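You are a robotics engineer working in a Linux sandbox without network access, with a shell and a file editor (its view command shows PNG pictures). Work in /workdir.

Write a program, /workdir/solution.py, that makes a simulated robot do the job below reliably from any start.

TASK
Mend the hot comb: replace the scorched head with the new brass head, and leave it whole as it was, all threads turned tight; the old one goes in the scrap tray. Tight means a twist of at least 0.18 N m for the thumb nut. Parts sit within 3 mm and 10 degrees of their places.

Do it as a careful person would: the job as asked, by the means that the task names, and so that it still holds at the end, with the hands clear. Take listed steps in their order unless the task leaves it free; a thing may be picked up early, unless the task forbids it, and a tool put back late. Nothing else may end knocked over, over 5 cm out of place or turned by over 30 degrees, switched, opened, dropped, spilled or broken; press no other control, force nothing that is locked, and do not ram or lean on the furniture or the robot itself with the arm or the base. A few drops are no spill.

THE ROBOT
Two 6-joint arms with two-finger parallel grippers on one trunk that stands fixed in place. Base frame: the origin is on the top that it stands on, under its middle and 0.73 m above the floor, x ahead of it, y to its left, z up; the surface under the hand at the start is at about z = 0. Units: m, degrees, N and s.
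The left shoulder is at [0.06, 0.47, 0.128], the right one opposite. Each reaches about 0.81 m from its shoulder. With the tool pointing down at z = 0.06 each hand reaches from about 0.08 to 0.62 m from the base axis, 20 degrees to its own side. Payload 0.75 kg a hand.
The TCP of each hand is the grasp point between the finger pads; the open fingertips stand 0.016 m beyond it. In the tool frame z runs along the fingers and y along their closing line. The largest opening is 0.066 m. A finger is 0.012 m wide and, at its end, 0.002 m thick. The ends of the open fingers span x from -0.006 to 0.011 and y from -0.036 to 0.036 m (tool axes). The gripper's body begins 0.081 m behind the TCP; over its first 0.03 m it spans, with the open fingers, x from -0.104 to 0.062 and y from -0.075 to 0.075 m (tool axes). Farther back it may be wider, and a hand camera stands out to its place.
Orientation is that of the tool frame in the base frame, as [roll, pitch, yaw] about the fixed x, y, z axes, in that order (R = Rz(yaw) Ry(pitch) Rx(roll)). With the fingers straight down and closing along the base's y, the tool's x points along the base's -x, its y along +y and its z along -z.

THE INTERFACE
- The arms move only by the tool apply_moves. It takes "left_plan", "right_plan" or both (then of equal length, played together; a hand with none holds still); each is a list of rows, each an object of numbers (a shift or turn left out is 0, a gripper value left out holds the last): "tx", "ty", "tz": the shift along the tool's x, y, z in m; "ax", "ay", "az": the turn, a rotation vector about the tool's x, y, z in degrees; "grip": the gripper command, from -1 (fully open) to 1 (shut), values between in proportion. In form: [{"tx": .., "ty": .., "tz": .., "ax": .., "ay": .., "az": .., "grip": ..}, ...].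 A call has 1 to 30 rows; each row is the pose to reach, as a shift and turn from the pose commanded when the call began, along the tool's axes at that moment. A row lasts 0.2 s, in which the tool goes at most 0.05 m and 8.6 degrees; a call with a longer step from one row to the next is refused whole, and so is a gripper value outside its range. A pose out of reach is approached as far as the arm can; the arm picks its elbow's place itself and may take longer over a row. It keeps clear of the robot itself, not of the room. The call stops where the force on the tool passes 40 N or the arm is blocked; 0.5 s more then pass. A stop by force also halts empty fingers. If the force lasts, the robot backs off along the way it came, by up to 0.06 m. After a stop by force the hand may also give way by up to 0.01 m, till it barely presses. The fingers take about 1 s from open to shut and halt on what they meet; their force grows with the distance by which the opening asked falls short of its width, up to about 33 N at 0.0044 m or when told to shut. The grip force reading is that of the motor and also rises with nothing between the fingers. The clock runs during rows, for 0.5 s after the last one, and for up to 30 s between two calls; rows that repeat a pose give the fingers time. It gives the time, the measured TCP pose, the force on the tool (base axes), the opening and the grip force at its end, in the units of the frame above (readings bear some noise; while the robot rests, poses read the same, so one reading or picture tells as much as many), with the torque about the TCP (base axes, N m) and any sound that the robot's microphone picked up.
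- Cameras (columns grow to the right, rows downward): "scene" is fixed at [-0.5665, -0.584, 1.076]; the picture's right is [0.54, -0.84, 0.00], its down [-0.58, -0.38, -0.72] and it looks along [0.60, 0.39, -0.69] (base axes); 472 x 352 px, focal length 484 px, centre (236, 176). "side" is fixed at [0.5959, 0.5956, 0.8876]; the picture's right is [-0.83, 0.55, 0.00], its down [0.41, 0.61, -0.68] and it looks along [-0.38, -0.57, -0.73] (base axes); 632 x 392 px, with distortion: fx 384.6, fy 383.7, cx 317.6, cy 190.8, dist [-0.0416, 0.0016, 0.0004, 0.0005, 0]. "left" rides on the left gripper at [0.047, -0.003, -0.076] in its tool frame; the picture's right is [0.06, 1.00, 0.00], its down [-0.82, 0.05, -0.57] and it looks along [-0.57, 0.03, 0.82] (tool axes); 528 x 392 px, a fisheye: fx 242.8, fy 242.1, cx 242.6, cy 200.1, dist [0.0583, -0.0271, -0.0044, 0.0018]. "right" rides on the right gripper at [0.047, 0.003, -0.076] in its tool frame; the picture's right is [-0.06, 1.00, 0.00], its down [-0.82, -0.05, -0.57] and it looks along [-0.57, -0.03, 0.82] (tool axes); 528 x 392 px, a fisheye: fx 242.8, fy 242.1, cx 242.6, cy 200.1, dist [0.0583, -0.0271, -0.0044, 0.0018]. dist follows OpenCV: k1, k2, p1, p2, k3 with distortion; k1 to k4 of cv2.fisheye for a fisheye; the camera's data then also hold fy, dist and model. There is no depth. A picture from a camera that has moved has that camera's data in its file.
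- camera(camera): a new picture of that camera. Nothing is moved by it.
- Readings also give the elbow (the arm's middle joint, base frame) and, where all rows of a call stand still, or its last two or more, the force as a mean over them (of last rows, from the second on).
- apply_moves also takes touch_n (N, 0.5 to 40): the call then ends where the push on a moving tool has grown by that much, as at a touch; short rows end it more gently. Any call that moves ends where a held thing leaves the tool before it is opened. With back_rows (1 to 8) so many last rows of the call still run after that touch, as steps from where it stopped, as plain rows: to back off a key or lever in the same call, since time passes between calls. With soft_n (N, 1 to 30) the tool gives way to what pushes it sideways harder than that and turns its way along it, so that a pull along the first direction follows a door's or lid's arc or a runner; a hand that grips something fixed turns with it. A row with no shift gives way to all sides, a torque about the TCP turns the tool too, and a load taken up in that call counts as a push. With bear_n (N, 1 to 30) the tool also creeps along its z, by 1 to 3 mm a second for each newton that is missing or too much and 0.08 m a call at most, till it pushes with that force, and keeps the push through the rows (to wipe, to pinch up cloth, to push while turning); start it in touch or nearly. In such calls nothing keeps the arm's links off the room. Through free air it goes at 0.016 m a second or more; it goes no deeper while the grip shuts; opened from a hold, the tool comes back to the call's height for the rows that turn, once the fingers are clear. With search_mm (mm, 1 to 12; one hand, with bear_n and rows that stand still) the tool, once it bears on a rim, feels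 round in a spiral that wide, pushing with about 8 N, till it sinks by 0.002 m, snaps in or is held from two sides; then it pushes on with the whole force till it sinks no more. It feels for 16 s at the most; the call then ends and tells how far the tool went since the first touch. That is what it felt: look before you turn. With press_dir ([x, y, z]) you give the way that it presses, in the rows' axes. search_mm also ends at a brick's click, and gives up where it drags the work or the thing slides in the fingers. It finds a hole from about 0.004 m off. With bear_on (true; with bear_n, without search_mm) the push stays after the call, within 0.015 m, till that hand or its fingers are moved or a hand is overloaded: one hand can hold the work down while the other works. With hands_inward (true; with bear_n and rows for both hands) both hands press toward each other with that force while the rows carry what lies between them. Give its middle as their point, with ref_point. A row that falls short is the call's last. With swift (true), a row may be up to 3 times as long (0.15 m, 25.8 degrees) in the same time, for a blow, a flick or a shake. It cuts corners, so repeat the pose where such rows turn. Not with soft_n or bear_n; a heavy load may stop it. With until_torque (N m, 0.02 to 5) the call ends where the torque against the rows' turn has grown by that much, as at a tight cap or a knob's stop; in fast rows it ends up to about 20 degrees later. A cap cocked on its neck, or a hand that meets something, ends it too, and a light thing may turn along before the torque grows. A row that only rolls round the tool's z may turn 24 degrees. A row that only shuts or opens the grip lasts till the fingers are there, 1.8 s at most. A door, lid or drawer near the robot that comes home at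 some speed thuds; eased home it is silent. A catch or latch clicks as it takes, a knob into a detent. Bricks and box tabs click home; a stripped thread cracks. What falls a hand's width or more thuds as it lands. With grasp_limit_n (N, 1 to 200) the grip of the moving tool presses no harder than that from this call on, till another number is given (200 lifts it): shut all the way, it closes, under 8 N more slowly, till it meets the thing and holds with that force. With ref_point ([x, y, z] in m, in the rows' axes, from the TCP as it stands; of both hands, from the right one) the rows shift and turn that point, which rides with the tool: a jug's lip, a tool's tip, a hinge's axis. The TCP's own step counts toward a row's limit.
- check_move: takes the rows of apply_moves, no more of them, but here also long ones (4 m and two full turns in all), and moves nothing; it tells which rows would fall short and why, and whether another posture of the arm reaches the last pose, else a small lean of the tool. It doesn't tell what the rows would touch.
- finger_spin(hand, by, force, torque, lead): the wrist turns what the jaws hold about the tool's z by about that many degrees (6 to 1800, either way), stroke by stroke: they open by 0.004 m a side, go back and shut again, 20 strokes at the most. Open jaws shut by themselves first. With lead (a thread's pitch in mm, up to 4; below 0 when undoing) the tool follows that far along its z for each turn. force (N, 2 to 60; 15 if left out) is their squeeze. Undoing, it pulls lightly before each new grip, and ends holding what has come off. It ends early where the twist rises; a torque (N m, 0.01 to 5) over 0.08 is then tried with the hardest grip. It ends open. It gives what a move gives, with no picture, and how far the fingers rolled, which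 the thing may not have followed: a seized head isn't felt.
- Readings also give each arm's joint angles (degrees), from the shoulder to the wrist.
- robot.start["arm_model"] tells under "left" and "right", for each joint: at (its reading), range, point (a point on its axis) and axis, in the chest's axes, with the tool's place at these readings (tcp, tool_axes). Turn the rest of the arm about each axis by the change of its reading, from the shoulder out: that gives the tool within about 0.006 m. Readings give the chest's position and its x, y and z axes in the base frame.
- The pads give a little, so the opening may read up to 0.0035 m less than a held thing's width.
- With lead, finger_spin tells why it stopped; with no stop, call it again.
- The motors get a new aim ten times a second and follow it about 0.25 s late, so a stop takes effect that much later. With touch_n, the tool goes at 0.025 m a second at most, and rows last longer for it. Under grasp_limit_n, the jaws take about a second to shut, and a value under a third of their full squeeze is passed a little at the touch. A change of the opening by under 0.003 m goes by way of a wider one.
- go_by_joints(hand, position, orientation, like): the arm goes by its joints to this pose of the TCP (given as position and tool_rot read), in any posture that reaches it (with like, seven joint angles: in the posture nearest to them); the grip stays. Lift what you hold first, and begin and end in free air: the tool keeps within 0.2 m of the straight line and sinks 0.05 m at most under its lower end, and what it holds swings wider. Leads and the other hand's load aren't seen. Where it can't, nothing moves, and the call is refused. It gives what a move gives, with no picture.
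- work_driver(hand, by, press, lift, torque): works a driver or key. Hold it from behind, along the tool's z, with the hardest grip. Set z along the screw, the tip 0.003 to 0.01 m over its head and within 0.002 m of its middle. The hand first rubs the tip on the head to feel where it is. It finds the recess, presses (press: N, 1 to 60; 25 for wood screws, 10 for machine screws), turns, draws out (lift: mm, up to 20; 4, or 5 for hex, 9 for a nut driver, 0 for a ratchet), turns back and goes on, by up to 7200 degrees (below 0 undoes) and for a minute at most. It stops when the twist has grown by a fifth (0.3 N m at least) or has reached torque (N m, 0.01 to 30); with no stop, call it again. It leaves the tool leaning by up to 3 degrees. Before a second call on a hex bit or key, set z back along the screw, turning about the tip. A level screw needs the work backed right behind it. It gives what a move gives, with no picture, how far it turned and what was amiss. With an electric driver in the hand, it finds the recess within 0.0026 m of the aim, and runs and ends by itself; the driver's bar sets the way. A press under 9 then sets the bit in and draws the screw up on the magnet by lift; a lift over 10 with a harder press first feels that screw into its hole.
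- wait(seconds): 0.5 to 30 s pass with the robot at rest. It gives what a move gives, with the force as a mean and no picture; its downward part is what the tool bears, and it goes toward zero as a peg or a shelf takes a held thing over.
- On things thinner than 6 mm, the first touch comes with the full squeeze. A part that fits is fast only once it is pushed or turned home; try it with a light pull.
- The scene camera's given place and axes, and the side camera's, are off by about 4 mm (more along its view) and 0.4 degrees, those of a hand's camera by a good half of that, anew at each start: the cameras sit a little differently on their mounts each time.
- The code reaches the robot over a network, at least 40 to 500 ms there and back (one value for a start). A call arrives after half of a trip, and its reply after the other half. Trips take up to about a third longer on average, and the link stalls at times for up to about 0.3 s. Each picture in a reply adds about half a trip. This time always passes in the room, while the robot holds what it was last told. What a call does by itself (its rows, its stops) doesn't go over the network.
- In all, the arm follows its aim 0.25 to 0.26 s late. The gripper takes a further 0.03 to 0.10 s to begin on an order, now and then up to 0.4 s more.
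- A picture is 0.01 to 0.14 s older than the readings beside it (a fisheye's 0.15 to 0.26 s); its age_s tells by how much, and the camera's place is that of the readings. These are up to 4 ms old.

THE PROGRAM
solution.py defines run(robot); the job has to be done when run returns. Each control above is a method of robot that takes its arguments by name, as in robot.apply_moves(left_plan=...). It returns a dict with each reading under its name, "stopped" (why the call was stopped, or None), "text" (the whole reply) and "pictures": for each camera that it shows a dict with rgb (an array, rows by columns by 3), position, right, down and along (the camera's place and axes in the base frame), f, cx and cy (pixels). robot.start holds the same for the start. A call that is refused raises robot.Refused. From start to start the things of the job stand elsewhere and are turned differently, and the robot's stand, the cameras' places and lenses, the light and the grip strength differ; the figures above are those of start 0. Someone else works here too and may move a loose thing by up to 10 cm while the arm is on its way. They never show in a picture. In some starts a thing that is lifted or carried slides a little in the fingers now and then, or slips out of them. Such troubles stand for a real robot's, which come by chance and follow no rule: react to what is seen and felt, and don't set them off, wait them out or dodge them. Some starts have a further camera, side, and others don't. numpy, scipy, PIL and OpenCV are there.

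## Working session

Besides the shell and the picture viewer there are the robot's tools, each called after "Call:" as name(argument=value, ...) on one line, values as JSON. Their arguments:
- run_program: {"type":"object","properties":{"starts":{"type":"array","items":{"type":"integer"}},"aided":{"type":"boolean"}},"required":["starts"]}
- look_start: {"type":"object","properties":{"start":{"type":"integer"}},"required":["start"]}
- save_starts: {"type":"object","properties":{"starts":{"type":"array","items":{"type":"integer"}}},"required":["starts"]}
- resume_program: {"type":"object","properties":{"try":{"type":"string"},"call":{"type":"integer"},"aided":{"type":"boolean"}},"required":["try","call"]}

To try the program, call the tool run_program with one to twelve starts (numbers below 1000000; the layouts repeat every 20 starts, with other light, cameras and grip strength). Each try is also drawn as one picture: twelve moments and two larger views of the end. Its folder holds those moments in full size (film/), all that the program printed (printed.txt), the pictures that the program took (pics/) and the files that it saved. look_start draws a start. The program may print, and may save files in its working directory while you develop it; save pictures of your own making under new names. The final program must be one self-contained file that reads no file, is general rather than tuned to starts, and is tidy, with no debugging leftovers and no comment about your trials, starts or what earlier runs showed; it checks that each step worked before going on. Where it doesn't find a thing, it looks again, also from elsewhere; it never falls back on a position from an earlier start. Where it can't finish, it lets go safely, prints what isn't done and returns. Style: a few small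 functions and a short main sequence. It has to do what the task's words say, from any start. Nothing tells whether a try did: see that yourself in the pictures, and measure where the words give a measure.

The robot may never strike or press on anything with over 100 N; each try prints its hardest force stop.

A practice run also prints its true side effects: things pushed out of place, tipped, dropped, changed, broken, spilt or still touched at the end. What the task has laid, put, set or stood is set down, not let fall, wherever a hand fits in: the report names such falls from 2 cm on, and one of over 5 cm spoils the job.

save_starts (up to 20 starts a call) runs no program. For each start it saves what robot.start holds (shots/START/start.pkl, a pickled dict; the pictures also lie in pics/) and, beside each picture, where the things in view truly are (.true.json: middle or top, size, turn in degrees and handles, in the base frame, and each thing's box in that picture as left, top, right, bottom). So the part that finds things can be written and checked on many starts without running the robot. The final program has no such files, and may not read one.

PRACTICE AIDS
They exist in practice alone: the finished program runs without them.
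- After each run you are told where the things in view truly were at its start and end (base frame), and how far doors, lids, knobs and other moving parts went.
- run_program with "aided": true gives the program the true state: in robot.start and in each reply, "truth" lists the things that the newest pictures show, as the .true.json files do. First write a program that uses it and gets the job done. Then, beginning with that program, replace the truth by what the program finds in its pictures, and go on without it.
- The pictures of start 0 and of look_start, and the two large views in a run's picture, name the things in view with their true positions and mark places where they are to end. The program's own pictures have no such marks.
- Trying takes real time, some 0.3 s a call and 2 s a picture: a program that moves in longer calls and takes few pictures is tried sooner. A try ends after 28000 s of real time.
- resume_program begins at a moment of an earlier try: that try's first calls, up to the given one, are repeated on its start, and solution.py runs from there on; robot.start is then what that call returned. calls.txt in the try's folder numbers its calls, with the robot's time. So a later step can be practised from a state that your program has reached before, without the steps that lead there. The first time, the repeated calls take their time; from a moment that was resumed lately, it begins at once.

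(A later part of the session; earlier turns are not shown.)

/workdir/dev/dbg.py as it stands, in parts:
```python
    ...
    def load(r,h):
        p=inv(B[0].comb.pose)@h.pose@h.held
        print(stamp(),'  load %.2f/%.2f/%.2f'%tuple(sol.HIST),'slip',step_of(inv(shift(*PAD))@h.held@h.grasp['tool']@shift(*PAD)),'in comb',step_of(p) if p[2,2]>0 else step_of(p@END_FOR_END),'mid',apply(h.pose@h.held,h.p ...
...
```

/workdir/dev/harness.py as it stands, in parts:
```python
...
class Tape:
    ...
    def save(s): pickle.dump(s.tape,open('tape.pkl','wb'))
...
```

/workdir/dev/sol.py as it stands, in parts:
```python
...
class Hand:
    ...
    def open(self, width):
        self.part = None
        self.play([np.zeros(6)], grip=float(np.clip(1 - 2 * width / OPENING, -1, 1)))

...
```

View /workdir/tmp/m_setbacks.png

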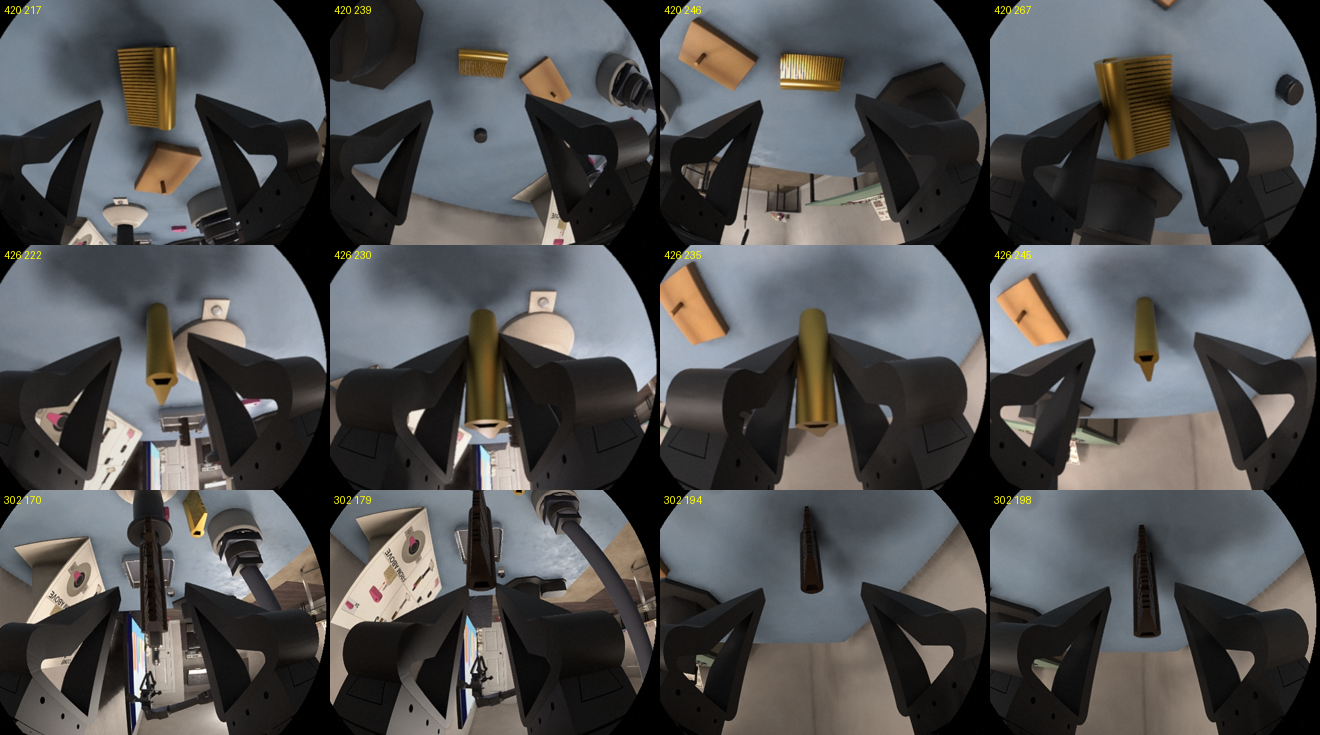

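```bash
cd /workdir; python - <<'EOF'
from PIL import Image, ImageDraw
import glob
W=Image.new('RGB',(330*4,245))
for c,n in enumerate((254,263,278,289)):
    im=Image.open(glob.glob(f'runs/030_start426/pics/{n:03d}_*.png')[0]).resize((330,245)); ImageDraw.Draw(im).text((4,4),f'426 {n}',fill='yellow'); W.paste(im,(330*c,0))
W.save('tmp/m426.png')
EOF
```

```text
(no output)
```

View /workdir/tmp/m426.png

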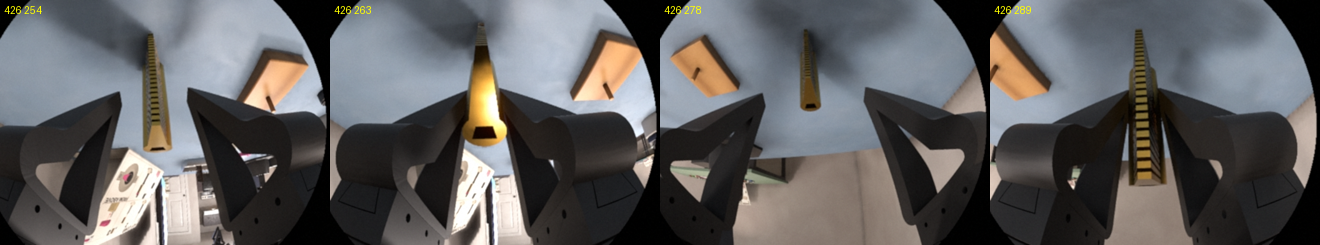

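Call:
run_program(starts=[71006,52340,918265,33309,640016,7719,480211,250903,86426,104718,599982,15050])

```text
start 71006: the program ran to its end; ended at 820 s after 438 calls; force stops 0; side effects: none; picture: runs/031_start71006/film.png
truly, at the start (base frame, m): brass head middle [0.362, -0.064, 0.036], turned 76.0 degrees; heat guard middle [0.314, -0.027, 0.213], turned -100.0 degrees; thumb nut middle [0.317, -0.015, 0.229], turned -100.0 degrees; scorched head middle [0.314, -0.028, 0.171], turned -100.0 degrees; scrap top [0.372, 0.23, 0.004], turned -100.0 degrees; black hair swatch middle [0.333, 0.41, 0.009], turned 176.0 degrees; scrap tray middle [0.372, 0.23, 0.013], turned -100.0 degrees; peg block middle [0.283, -0.201, 0.017], turned -100.0 degrees
truly, at the end (base frame, m): brass head middle [0.315, -0.028, 0.171], turned -98.0 degrees; heat guard middle [0.315, -0.027, 0.213], turned -96.0 degrees; thumb nut middle [0.317, -0.015, 0.229], turned -120.0 degrees; scorched head middle [0.375, 0.228, 0.04], turned -71.0 degrees; scrap top [0.372, 0.23, 0.004], turned -100.0 degrees; black hair swatch middle [0.333, 0.41, 0.009], turned 176.0 degrees; scrap tray middle [0.372, 0.23, 0.013], turned -100.0 degrees; peg block middle [0.283, -0.201, 0.017], turned -100.0 degrees
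The comb is mended.

start 52340: the simulator could not run this start; take another

start 918265: the program ran to its end; ended at 877 s after 497 calls; force stops 0; side effects: none; picture: runs/031_start918265/film.png
truly, at the start (base frame, m): brass head middle [0.3, -0.158, 0.007], turned 165.0 degrees; heat guard middle [0.244, -0.098, 0.213], turned -100.0 degrees; thumb nut middle [0.246, -0.085, 0.229], turned -100.0 degrees; scorched head middle [0.244, -0.099, 0.171], turned -100.0 degrees; scrap top [0.301, 0.159, 0.004], turned -100.0 degrees; black hair swatch middle [0.262, 0.339, 0.009], turned 176.0 degrees; peg block middle [0.212, -0.272, 0.017], turned -100.0 degrees; scrap tray middle [0.301, 0.159, 0.013], turned -100.0 degrees; leaflet middle [0.499, 0.143, 0.133], turned -104.0 degrees
truly, at the end (base frame, m): brass head middle [0.244, -0.098, 0.171], turned -100.0 degrees; heat guard middle [0.244, -0.097, 0.213], turned -101.0 degrees; thumb nut middle [0.246, -0.085, 0.229], turned 124.0 degrees; scorched head middle [0.304, 0.153, 0.04], turned -85.0 degrees; scrap top [0.301, 0.159, 0.004], turned -100.0 degrees; black hair swatch middle [0.262, 0.339, 0.009], turned 176.0 degrees; peg block middle [0.212, -0.272, 0.017], turned -100.0 degrees; scrap tray middle [0.301, 0.159, 0.013], turned -100.0 degrees
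Setback: the heat guard would not go down the rod.
The comb is mended.

start 33309: the program ran to its end; ended at 800 s after 426 calls; force stops 0; side effects: none; picture: runs/031_start33309/film.png
truly, at the start (base frame, m): brass head middle [0.482, -0.144, 0.007], turned -129.0 degrees; heat guard middle [0.314, 0.043, 0.213], turned -100.0 degrees; thumb nut middle [0.317, 0.056, 0.229], turned -100.0 degrees; scorched head middle [0.314, 0.043, 0.171], turned -100.0 degrees; scrap top [0.372, 0.3, 0.004], turned -100.0 degrees; black hair swatch middle [0.333, 0.48, 0.009], turned 176.0 degrees; scrap tray middle [0.372, 0.3, 0.013], turned -100.0 degrees; leaflet middle [0.574, 0.263, 0.133], turned -93.0 degrees
truly, at the end (base frame, m): brass head middle [0.314, 0.043, 0.171], turned -101.0 degrees; heat guard middle [0.315, 0.043, 0.213], turned -101.0 degrees; thumb nut middle [0.317, 0.056, 0.229], turned 26.0 degrees; scorched head middle [0.374, 0.3, 0.04], turned 5.0 degrees; scrap top [0.372, 0.3, 0.004], turned -100.0 degrees; black hair swatch middle [0.333, 0.48, 0.009], turned 176.0 degrees; scrap tray middle [0.372, 0.3, 0.013], turned -100.0 degrees; leaflet middle [0.574, 0.263, 0.133], turned -93.0 degrees
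The comb is mended.

start 640016: the simulator could not run this start; take another

start 7719: the program ran to its end; ended at 815 s after 435 calls; force stops 0; side effects: none; picture: runs/031_start7719/film.png
truly, at the start (base frame, m): brass head middle [0.138, -0.131, 0.007], turned 40.0 degrees; heat guard middle [0.314, -0.098, 0.213], turned -100.0 degrees; thumb nut middle [0.317, -0.085, 0.229], turned -100.0 degrees; scorched head middle [0.314, -0.099, 0.171], turned -100.0 degrees; scrap top [0.372, 0.159, 0.004], turned -100.0 degrees; black hair swatch middle [0.333, 0.339, 0.009], turned 176.0 degrees; peg block middle [0.211, -0.236, 0.017], turned -72.0 degrees; scrap tray middle [0.372, 0.159, 0.013], turned -100.0 degrees
truly, at the end (base frame, m): brass head middle [0.314, -0.099, 0.171], turned -100.0 degrees; heat guard middle [0.315, -0.097, 0.213], turned -101.0 degrees; thumb nut middle [0.317, -0.085, 0.229], turned -105.0 degrees; scorched head middle [0.373, 0.159, 0.04], turned -70.0 degrees; scrap top [0.372, 0.159, 0.004], turned -100.0 degrees; black hair swatch middle [0.333, 0.339, 0.009], turned 176.0 degrees; peg block middle [0.211, -0.236, 0.017], turned -72.0 degrees
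The comb is mended.

start 480211: the program ran to its end; ended at 690 s after 391 calls; force stops 0; side effects: none; picture: runs/031_start480211/film.png
truly, at the start (base frame, m): brass head middle [0.142, -0.183, 0.036], turned -136.0 degrees; heat guard middle [0.208, 0.008, 0.213], turned -100.0 degrees; thumb nut middle [0.211, 0.021, 0.229], turned -100.0 degrees; scorched head middle [0.208, 0.007, 0.171], turned -100.0 degrees; scrap top [0.265, 0.265, 0.004], turned -100.0 degrees; black hair swatch middle [0.227, 0.445, 0.009], turned 176.0 degrees; scrap tray middle [0.265, 0.265, 0.013], turned -100.0 degrees; leaflet middle [0.467, 0.177, 0.133], turned -110.0 degrees
truly, at the end (base frame, m): brass head middle [0.208, 0.007, 0.171], turned -100.0 degrees; heat guard middle [0.209, 0.009, 0.213], turned -101.0 degrees; thumb nut middle [0.211, 0.021, 0.229], turned -65.0 degrees; scorched head middle [0.27, 0.267, 0.04], turned 4.0 degrees; scrap top [0.266, 0.265, 0.004], turned -100.0 degrees; black hair swatch middle [0.227, 0.445, 0.009], turned 176.0 degrees; scrap tray middle [0.266, 0.265, 0.013], turned -100.0 degrees; leaflet middle [0.467, 0.177, 0.133], turned -110.0 degrees
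The comb is mended.

start 250903: the program ran to its end; ended at 849 s after 404 calls; force stops 0; side effects: none; picture: runs/031_start250903/film.png
truly, at the start (base frame, m): brass head middle [0.212, 0.109, 0.036], turned 168.0 degrees; heat guard middle [0.138, 0.079, 0.213], turned -100.0 degrees; thumb nut middle [0.14, 0.091, 0.229], turned -100.0 degrees; scorched head middle [0.138, 0.078, 0.171], turned -100.0 degrees; scrap top [0.194, 0.336, 0.004], turned -100.0 degrees; leaflet middle [0.363, 0.337, 0.133], turned -90.0 degrees; scrap tray middle [0.194, 0.336, 0.013], turned -100.0 degrees; black hair swatch middle [0.156, 0.516, 0.009], turned 176.0 degrees
truly, at the end (base frame, m): brass head middle [0.138, 0.078, 0.171], turned -100.0 degrees; heat guard middle [0.138, 0.079, 0.213], turned -100.0 degrees; thumb nut middle [0.14, 0.092, 0.229], turned 12.0 degrees; scorched head middle [0.194, 0.335, 0.04], turned 51.0 degrees; scrap top [0.194, 0.336, 0.004], turned -100.0 degrees; leaflet middle [0.363, 0.337, 0.133], turned -90.0 degrees; scrap tray middle [0.194, 0.336, 0.013], turned -100.0 degrees
The comb is mended.

start 86426: the program ran to its end; ended at 898 s after 439 calls; force stops 0; side effects: none; picture: runs/031_start86426/film.png
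truly, at the start (base frame, m): brass head middle [0.362, -0.064, 0.036], turned 76.0 degrees; heat guard middle [0.314, -0.027, 0.213], turned -100.0 degrees; thumb nut middle [0.317, -0.015, 0.229], turned -100.0 degrees; scorched head middle [0.314, -0.028, 0.171], turned -100.0 degrees; scrap top [0.372, 0.23, 0.004], turned -100.0 degrees; black hair swatch middle [0.333, 0.41, 0.009], turned 176.0 degrees; scrap tray middle [0.372, 0.23, 0.013], turned -100.0 degrees; peg block middle [0.283, -0.201, 0.017], turned -100.0 degrees
truly, at the end (base frame, m): brass head middle [0.315, -0.027, 0.171], turned -100.0 degrees; heat guard middle [0.315, -0.027, 0.213], turned -100.0 degrees; thumb nut middle [0.317, -0.015, 0.229], turned -80.0 degrees; scorched head middle [0.377, 0.228, 0.04], turned -71.0 degrees; scrap top [0.372, 0.23, 0.004], turned -100.0 degrees; black hair swatch middle [0.333, 0.41, 0.009], turned 176.0 degrees; scrap tray middle [0.372, 0.23, 0.013], turned -100.0 degrees; peg block middle [0.283, -0.201, 0.017], turned -100.0 degrees
The comb is mended.

start 104718: the program ran to its end; ended at 1058 s after 527 calls; force stops 0; side effects: none; picture: runs/031_start104718/film.png
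truly, at the start (base frame, m): brass head middle [0.184, 0.012, 0.036], turned 169.0 degrees; heat guard middle [0.208, -0.063, 0.213], turned -100.0 degrees; thumb nut middle [0.211, -0.05, 0.229], turned -100.0 degrees; scorched head middle [0.208, -0.063, 0.171], turned -100.0 degrees; scrap top [0.265, 0.194, 0.004], turned -100.0 degrees; black hair swatch middle [0.227, 0.374, 0.009], turned 176.0 degrees; peg block middle [0.177, -0.237, 0.017], turned -100.0 degrees; scrap tray middle [0.265, 0.194, 0.013], turned -100.0 degrees
truly, at the end (base frame, m): brass head middle [0.208, -0.063, 0.171], turned -100.0 degrees; heat guard middle [0.208, -0.062, 0.213], turned -101.0 degrees; thumb nut middle [0.211, -0.05, 0.229], turned 113.0 degrees; scorched head middle [0.266, 0.195, 0.04], turned -11.0 degrees; scrap top [0.265, 0.194, 0.004], turned -100.0 degrees; black hair swatch middle [0.227, 0.374, 0.009], turned 176.0 degrees; peg block middle [0.177, -0.237, 0.017], turned -100.0 degrees; scrap tray middle [0.265, 0.194, 0.013], turned -100.0 degrees
Setback: the heat guard would not go down the rod.
Setback: the heat guard would not go down the rod.
The comb is mended.

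start 599982: the program ran to its end; ended at 712 s after 364 calls; force stops 0; side effects: none; picture: runs/031_start599982/film.png
truly, at the start (base frame, m): brass head middle [0.082, -0.077, 0.036], turned -106.0 degrees; heat guard middle [0.138, -0.133, 0.213], turned -100.0 degrees; thumb nut middle [0.14, -0.121, 0.229], turned -100.0 degrees; scorched head middle [0.138, -0.134, 0.171], turned -100.0 degrees; scrap top [0.195, 0.124, 0.004], turned -100.0 degrees; black hair swatch middle [0.156, 0.304, 0.009], turned 176.0 degrees; peg block middle [0.106, -0.307, 0.017], turned -100.0 degrees; leaflet middle [0.443, 0.12, 0.133], turned -112.0 degrees
truly, at the end (base frame, m): brass head middle [0.138, -0.133, 0.171], turned -101.0 degrees; heat guard middle [0.138, -0.132, 0.213], turned -101.0 degrees; thumb nut middle [0.14, -0.121, 0.229], turned -169.0 degrees; scorched head middle [0.194, 0.131, 0.04], turned -145.0 degrees; scrap top [0.195, 0.124, 0.004], turned -100.0 degrees; black hair swatch middle [0.156, 0.304, 0.009], turned 176.0 degrees; peg block middle [0.106, -0.307, 0.017], turned -100.0 degrees; leaflet middle [0.443, 0.12, 0.133], turned -112.0 degrees
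The comb is mended.

start 15050: the program ran to its end; ended at 832 s after 393 calls; force stops 0; side effects: none; picture: runs/031_start15050/film.png
truly, at the start (base frame, m): brass head middle [0.186, -0.182, 0.036], turned -125.0 degrees; heat guard middle [0.138, -0.063, 0.213], turned -100.0 degrees; thumb nut middle [0.14, -0.05, 0.229], turned -100.0 degrees; scorched head middle [0.138, -0.063, 0.171], turned -100.0 degrees; scrap top [0.195, 0.194, 0.004], turned -100.0 degrees; black hair swatch middle [0.156, 0.374, 0.009], turned 176.0 degrees; leaflet middle [0.436, 0.2, 0.133], turned -93.0 degrees; peg block middle [0.243, -0.183, 0.017], turned -83.0 degrees; scrap tray middle [0.195, 0.194, 0.013], turned -100.0 degrees
truly, at the end (base frame, m): brass head middle [0.138, -0.063, 0.171], turned -100.0 degrees; heat guard middle [0.137, -0.062, 0.213], turned -102.0 degrees; thumb nut middle [0.14, -0.05, 0.229], turned 94.0 degrees; scorched head middle [0.197, 0.195, 0.04], turned -25.0 degrees; scrap top [0.195, 0.194, 0.004], turned -100.0 degrees; black hair swatch middle [0.156, 0.374, 0.009], turned 176.0 degrees; leaflet middle [0.436, 0.2, 0.133], turned -93.0 degrees; peg block middle [0.243, -0.183, 0.017], turned -83.0 degrees; scrap tray middle [0.195, 0.194, 0.013], turned -100.0 degrees
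The comb is mended.
```

```bash
cd /workdir; python - <<'EOF'
import json,glob,numpy as np
from PIL import Image, ImageDraw
W=Image.new('RGB',(396*3,294*2))
for r,(s,c) in enumerate(((104718,(211,-50)),(918265,(246,-85)))):
    L=[]
    for f in sorted(glob.glob(f'runs/031_start{s}/pics/*.json')):
        n=int(f.split('/')[-1][:3]); p=1000*np.array(json.load(open(f))['position'])
        if n>260: L.append((n,p,f))
    print(s,' '.join('%d:%d%s'%(n,p[2],'' if np.hypot(*(p[:2]-c))<130 else '*') for n,p,f in L))
EOF
md5sum solution.py runs/031_start15050/solution.py
```

```text
104718 262:221 264:214 266:206 271:250* 274:142* 278:108* 281:137* 284:249* 287:247* 291:140* 295:143* 297:123* 300:96* 309:94* 312:315 314:308 316:320 321:311 324:302 328:293 330:280 332:280 335:281 338:281 341:281 344:282 355:109* 359:248* 363:247* 365:141* 369:142* 373:157* 376:123* 385:120* 388:335 390:341 392:347 398:341 401:332 405:325 407:321 411:322 413:310 415:309 419:310 422:311 438:146* 441:111* 449:110* 453:326 455:331 457:333 462:328 466:317 469:314 471:308 473:284 478:337 482:145* 485:109* 493:108* 496:328 498:328 500:333 505:326 511:318 515:311 517:307 519:301 524:356 526:365 529:335 531:339 533:335 576:338
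918265 265:319 269:309 272:302 274:299 277:286 279:285 284:282 287:213 289:199 294:247 297:139* 300:106* 303:131* 307:245* 310:245* 313:141* 318:141* 320:119* 323:95* 331:93* 334:311 336:308 338:313 344:308 348:300 352:292 354:288 359:289 364:290 367:278 369:277 374:276 390:143* 393:109* 401:106* 404:326 406:323 408:329 415:323 418:314 421:309 423:292 425:292 427:279 432:332 436:141* 439:106* 447:106* 450:322 452:325 454:330 459:322 463:315 466:307 469:299 474:354 476:359 479:337 481:337 483:335 542:335
97d0dcbefc8808ff6e1d453020c11f28  solution.py
97d0dcbefc8808ff6e1d453020c11f28  runs/031_start15050/solution.py
```

```bash
cd /workdir; python - <<'EOF'
from PIL import Image, ImageDraw
import glob
rows=[('031_start104718',(330,344,422,478)),('031_start918265',(354,367,374,432))]
W=Image.new('RGB',(330*4,300*2))
for r,(d,ns) in enumerate(rows):
    for c,n in enumerate(ns):
        im=Image.open(glob.glob(f'runs/{d}/pics/{n:03d}_*.png')[0]).crop((130,20,372,240)).resize((330,300),Image.LANCZOS); ImageDraw.Draw(im).text((4,4),f'{d[9:]} {n}',fill='yellow'); W.paste(im,(330*c,300*r))
W.save('tmp/m_guard.png')
EOF
```

```text
(no output)
```

View /workdir/tmp/m_guard.png

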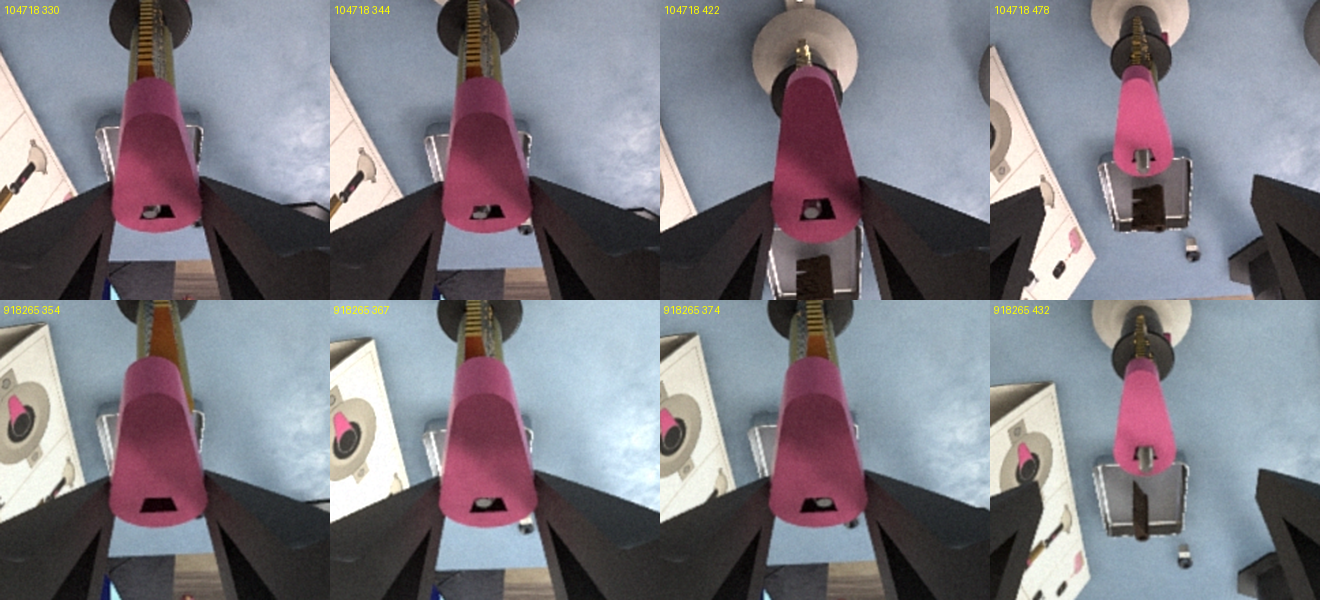

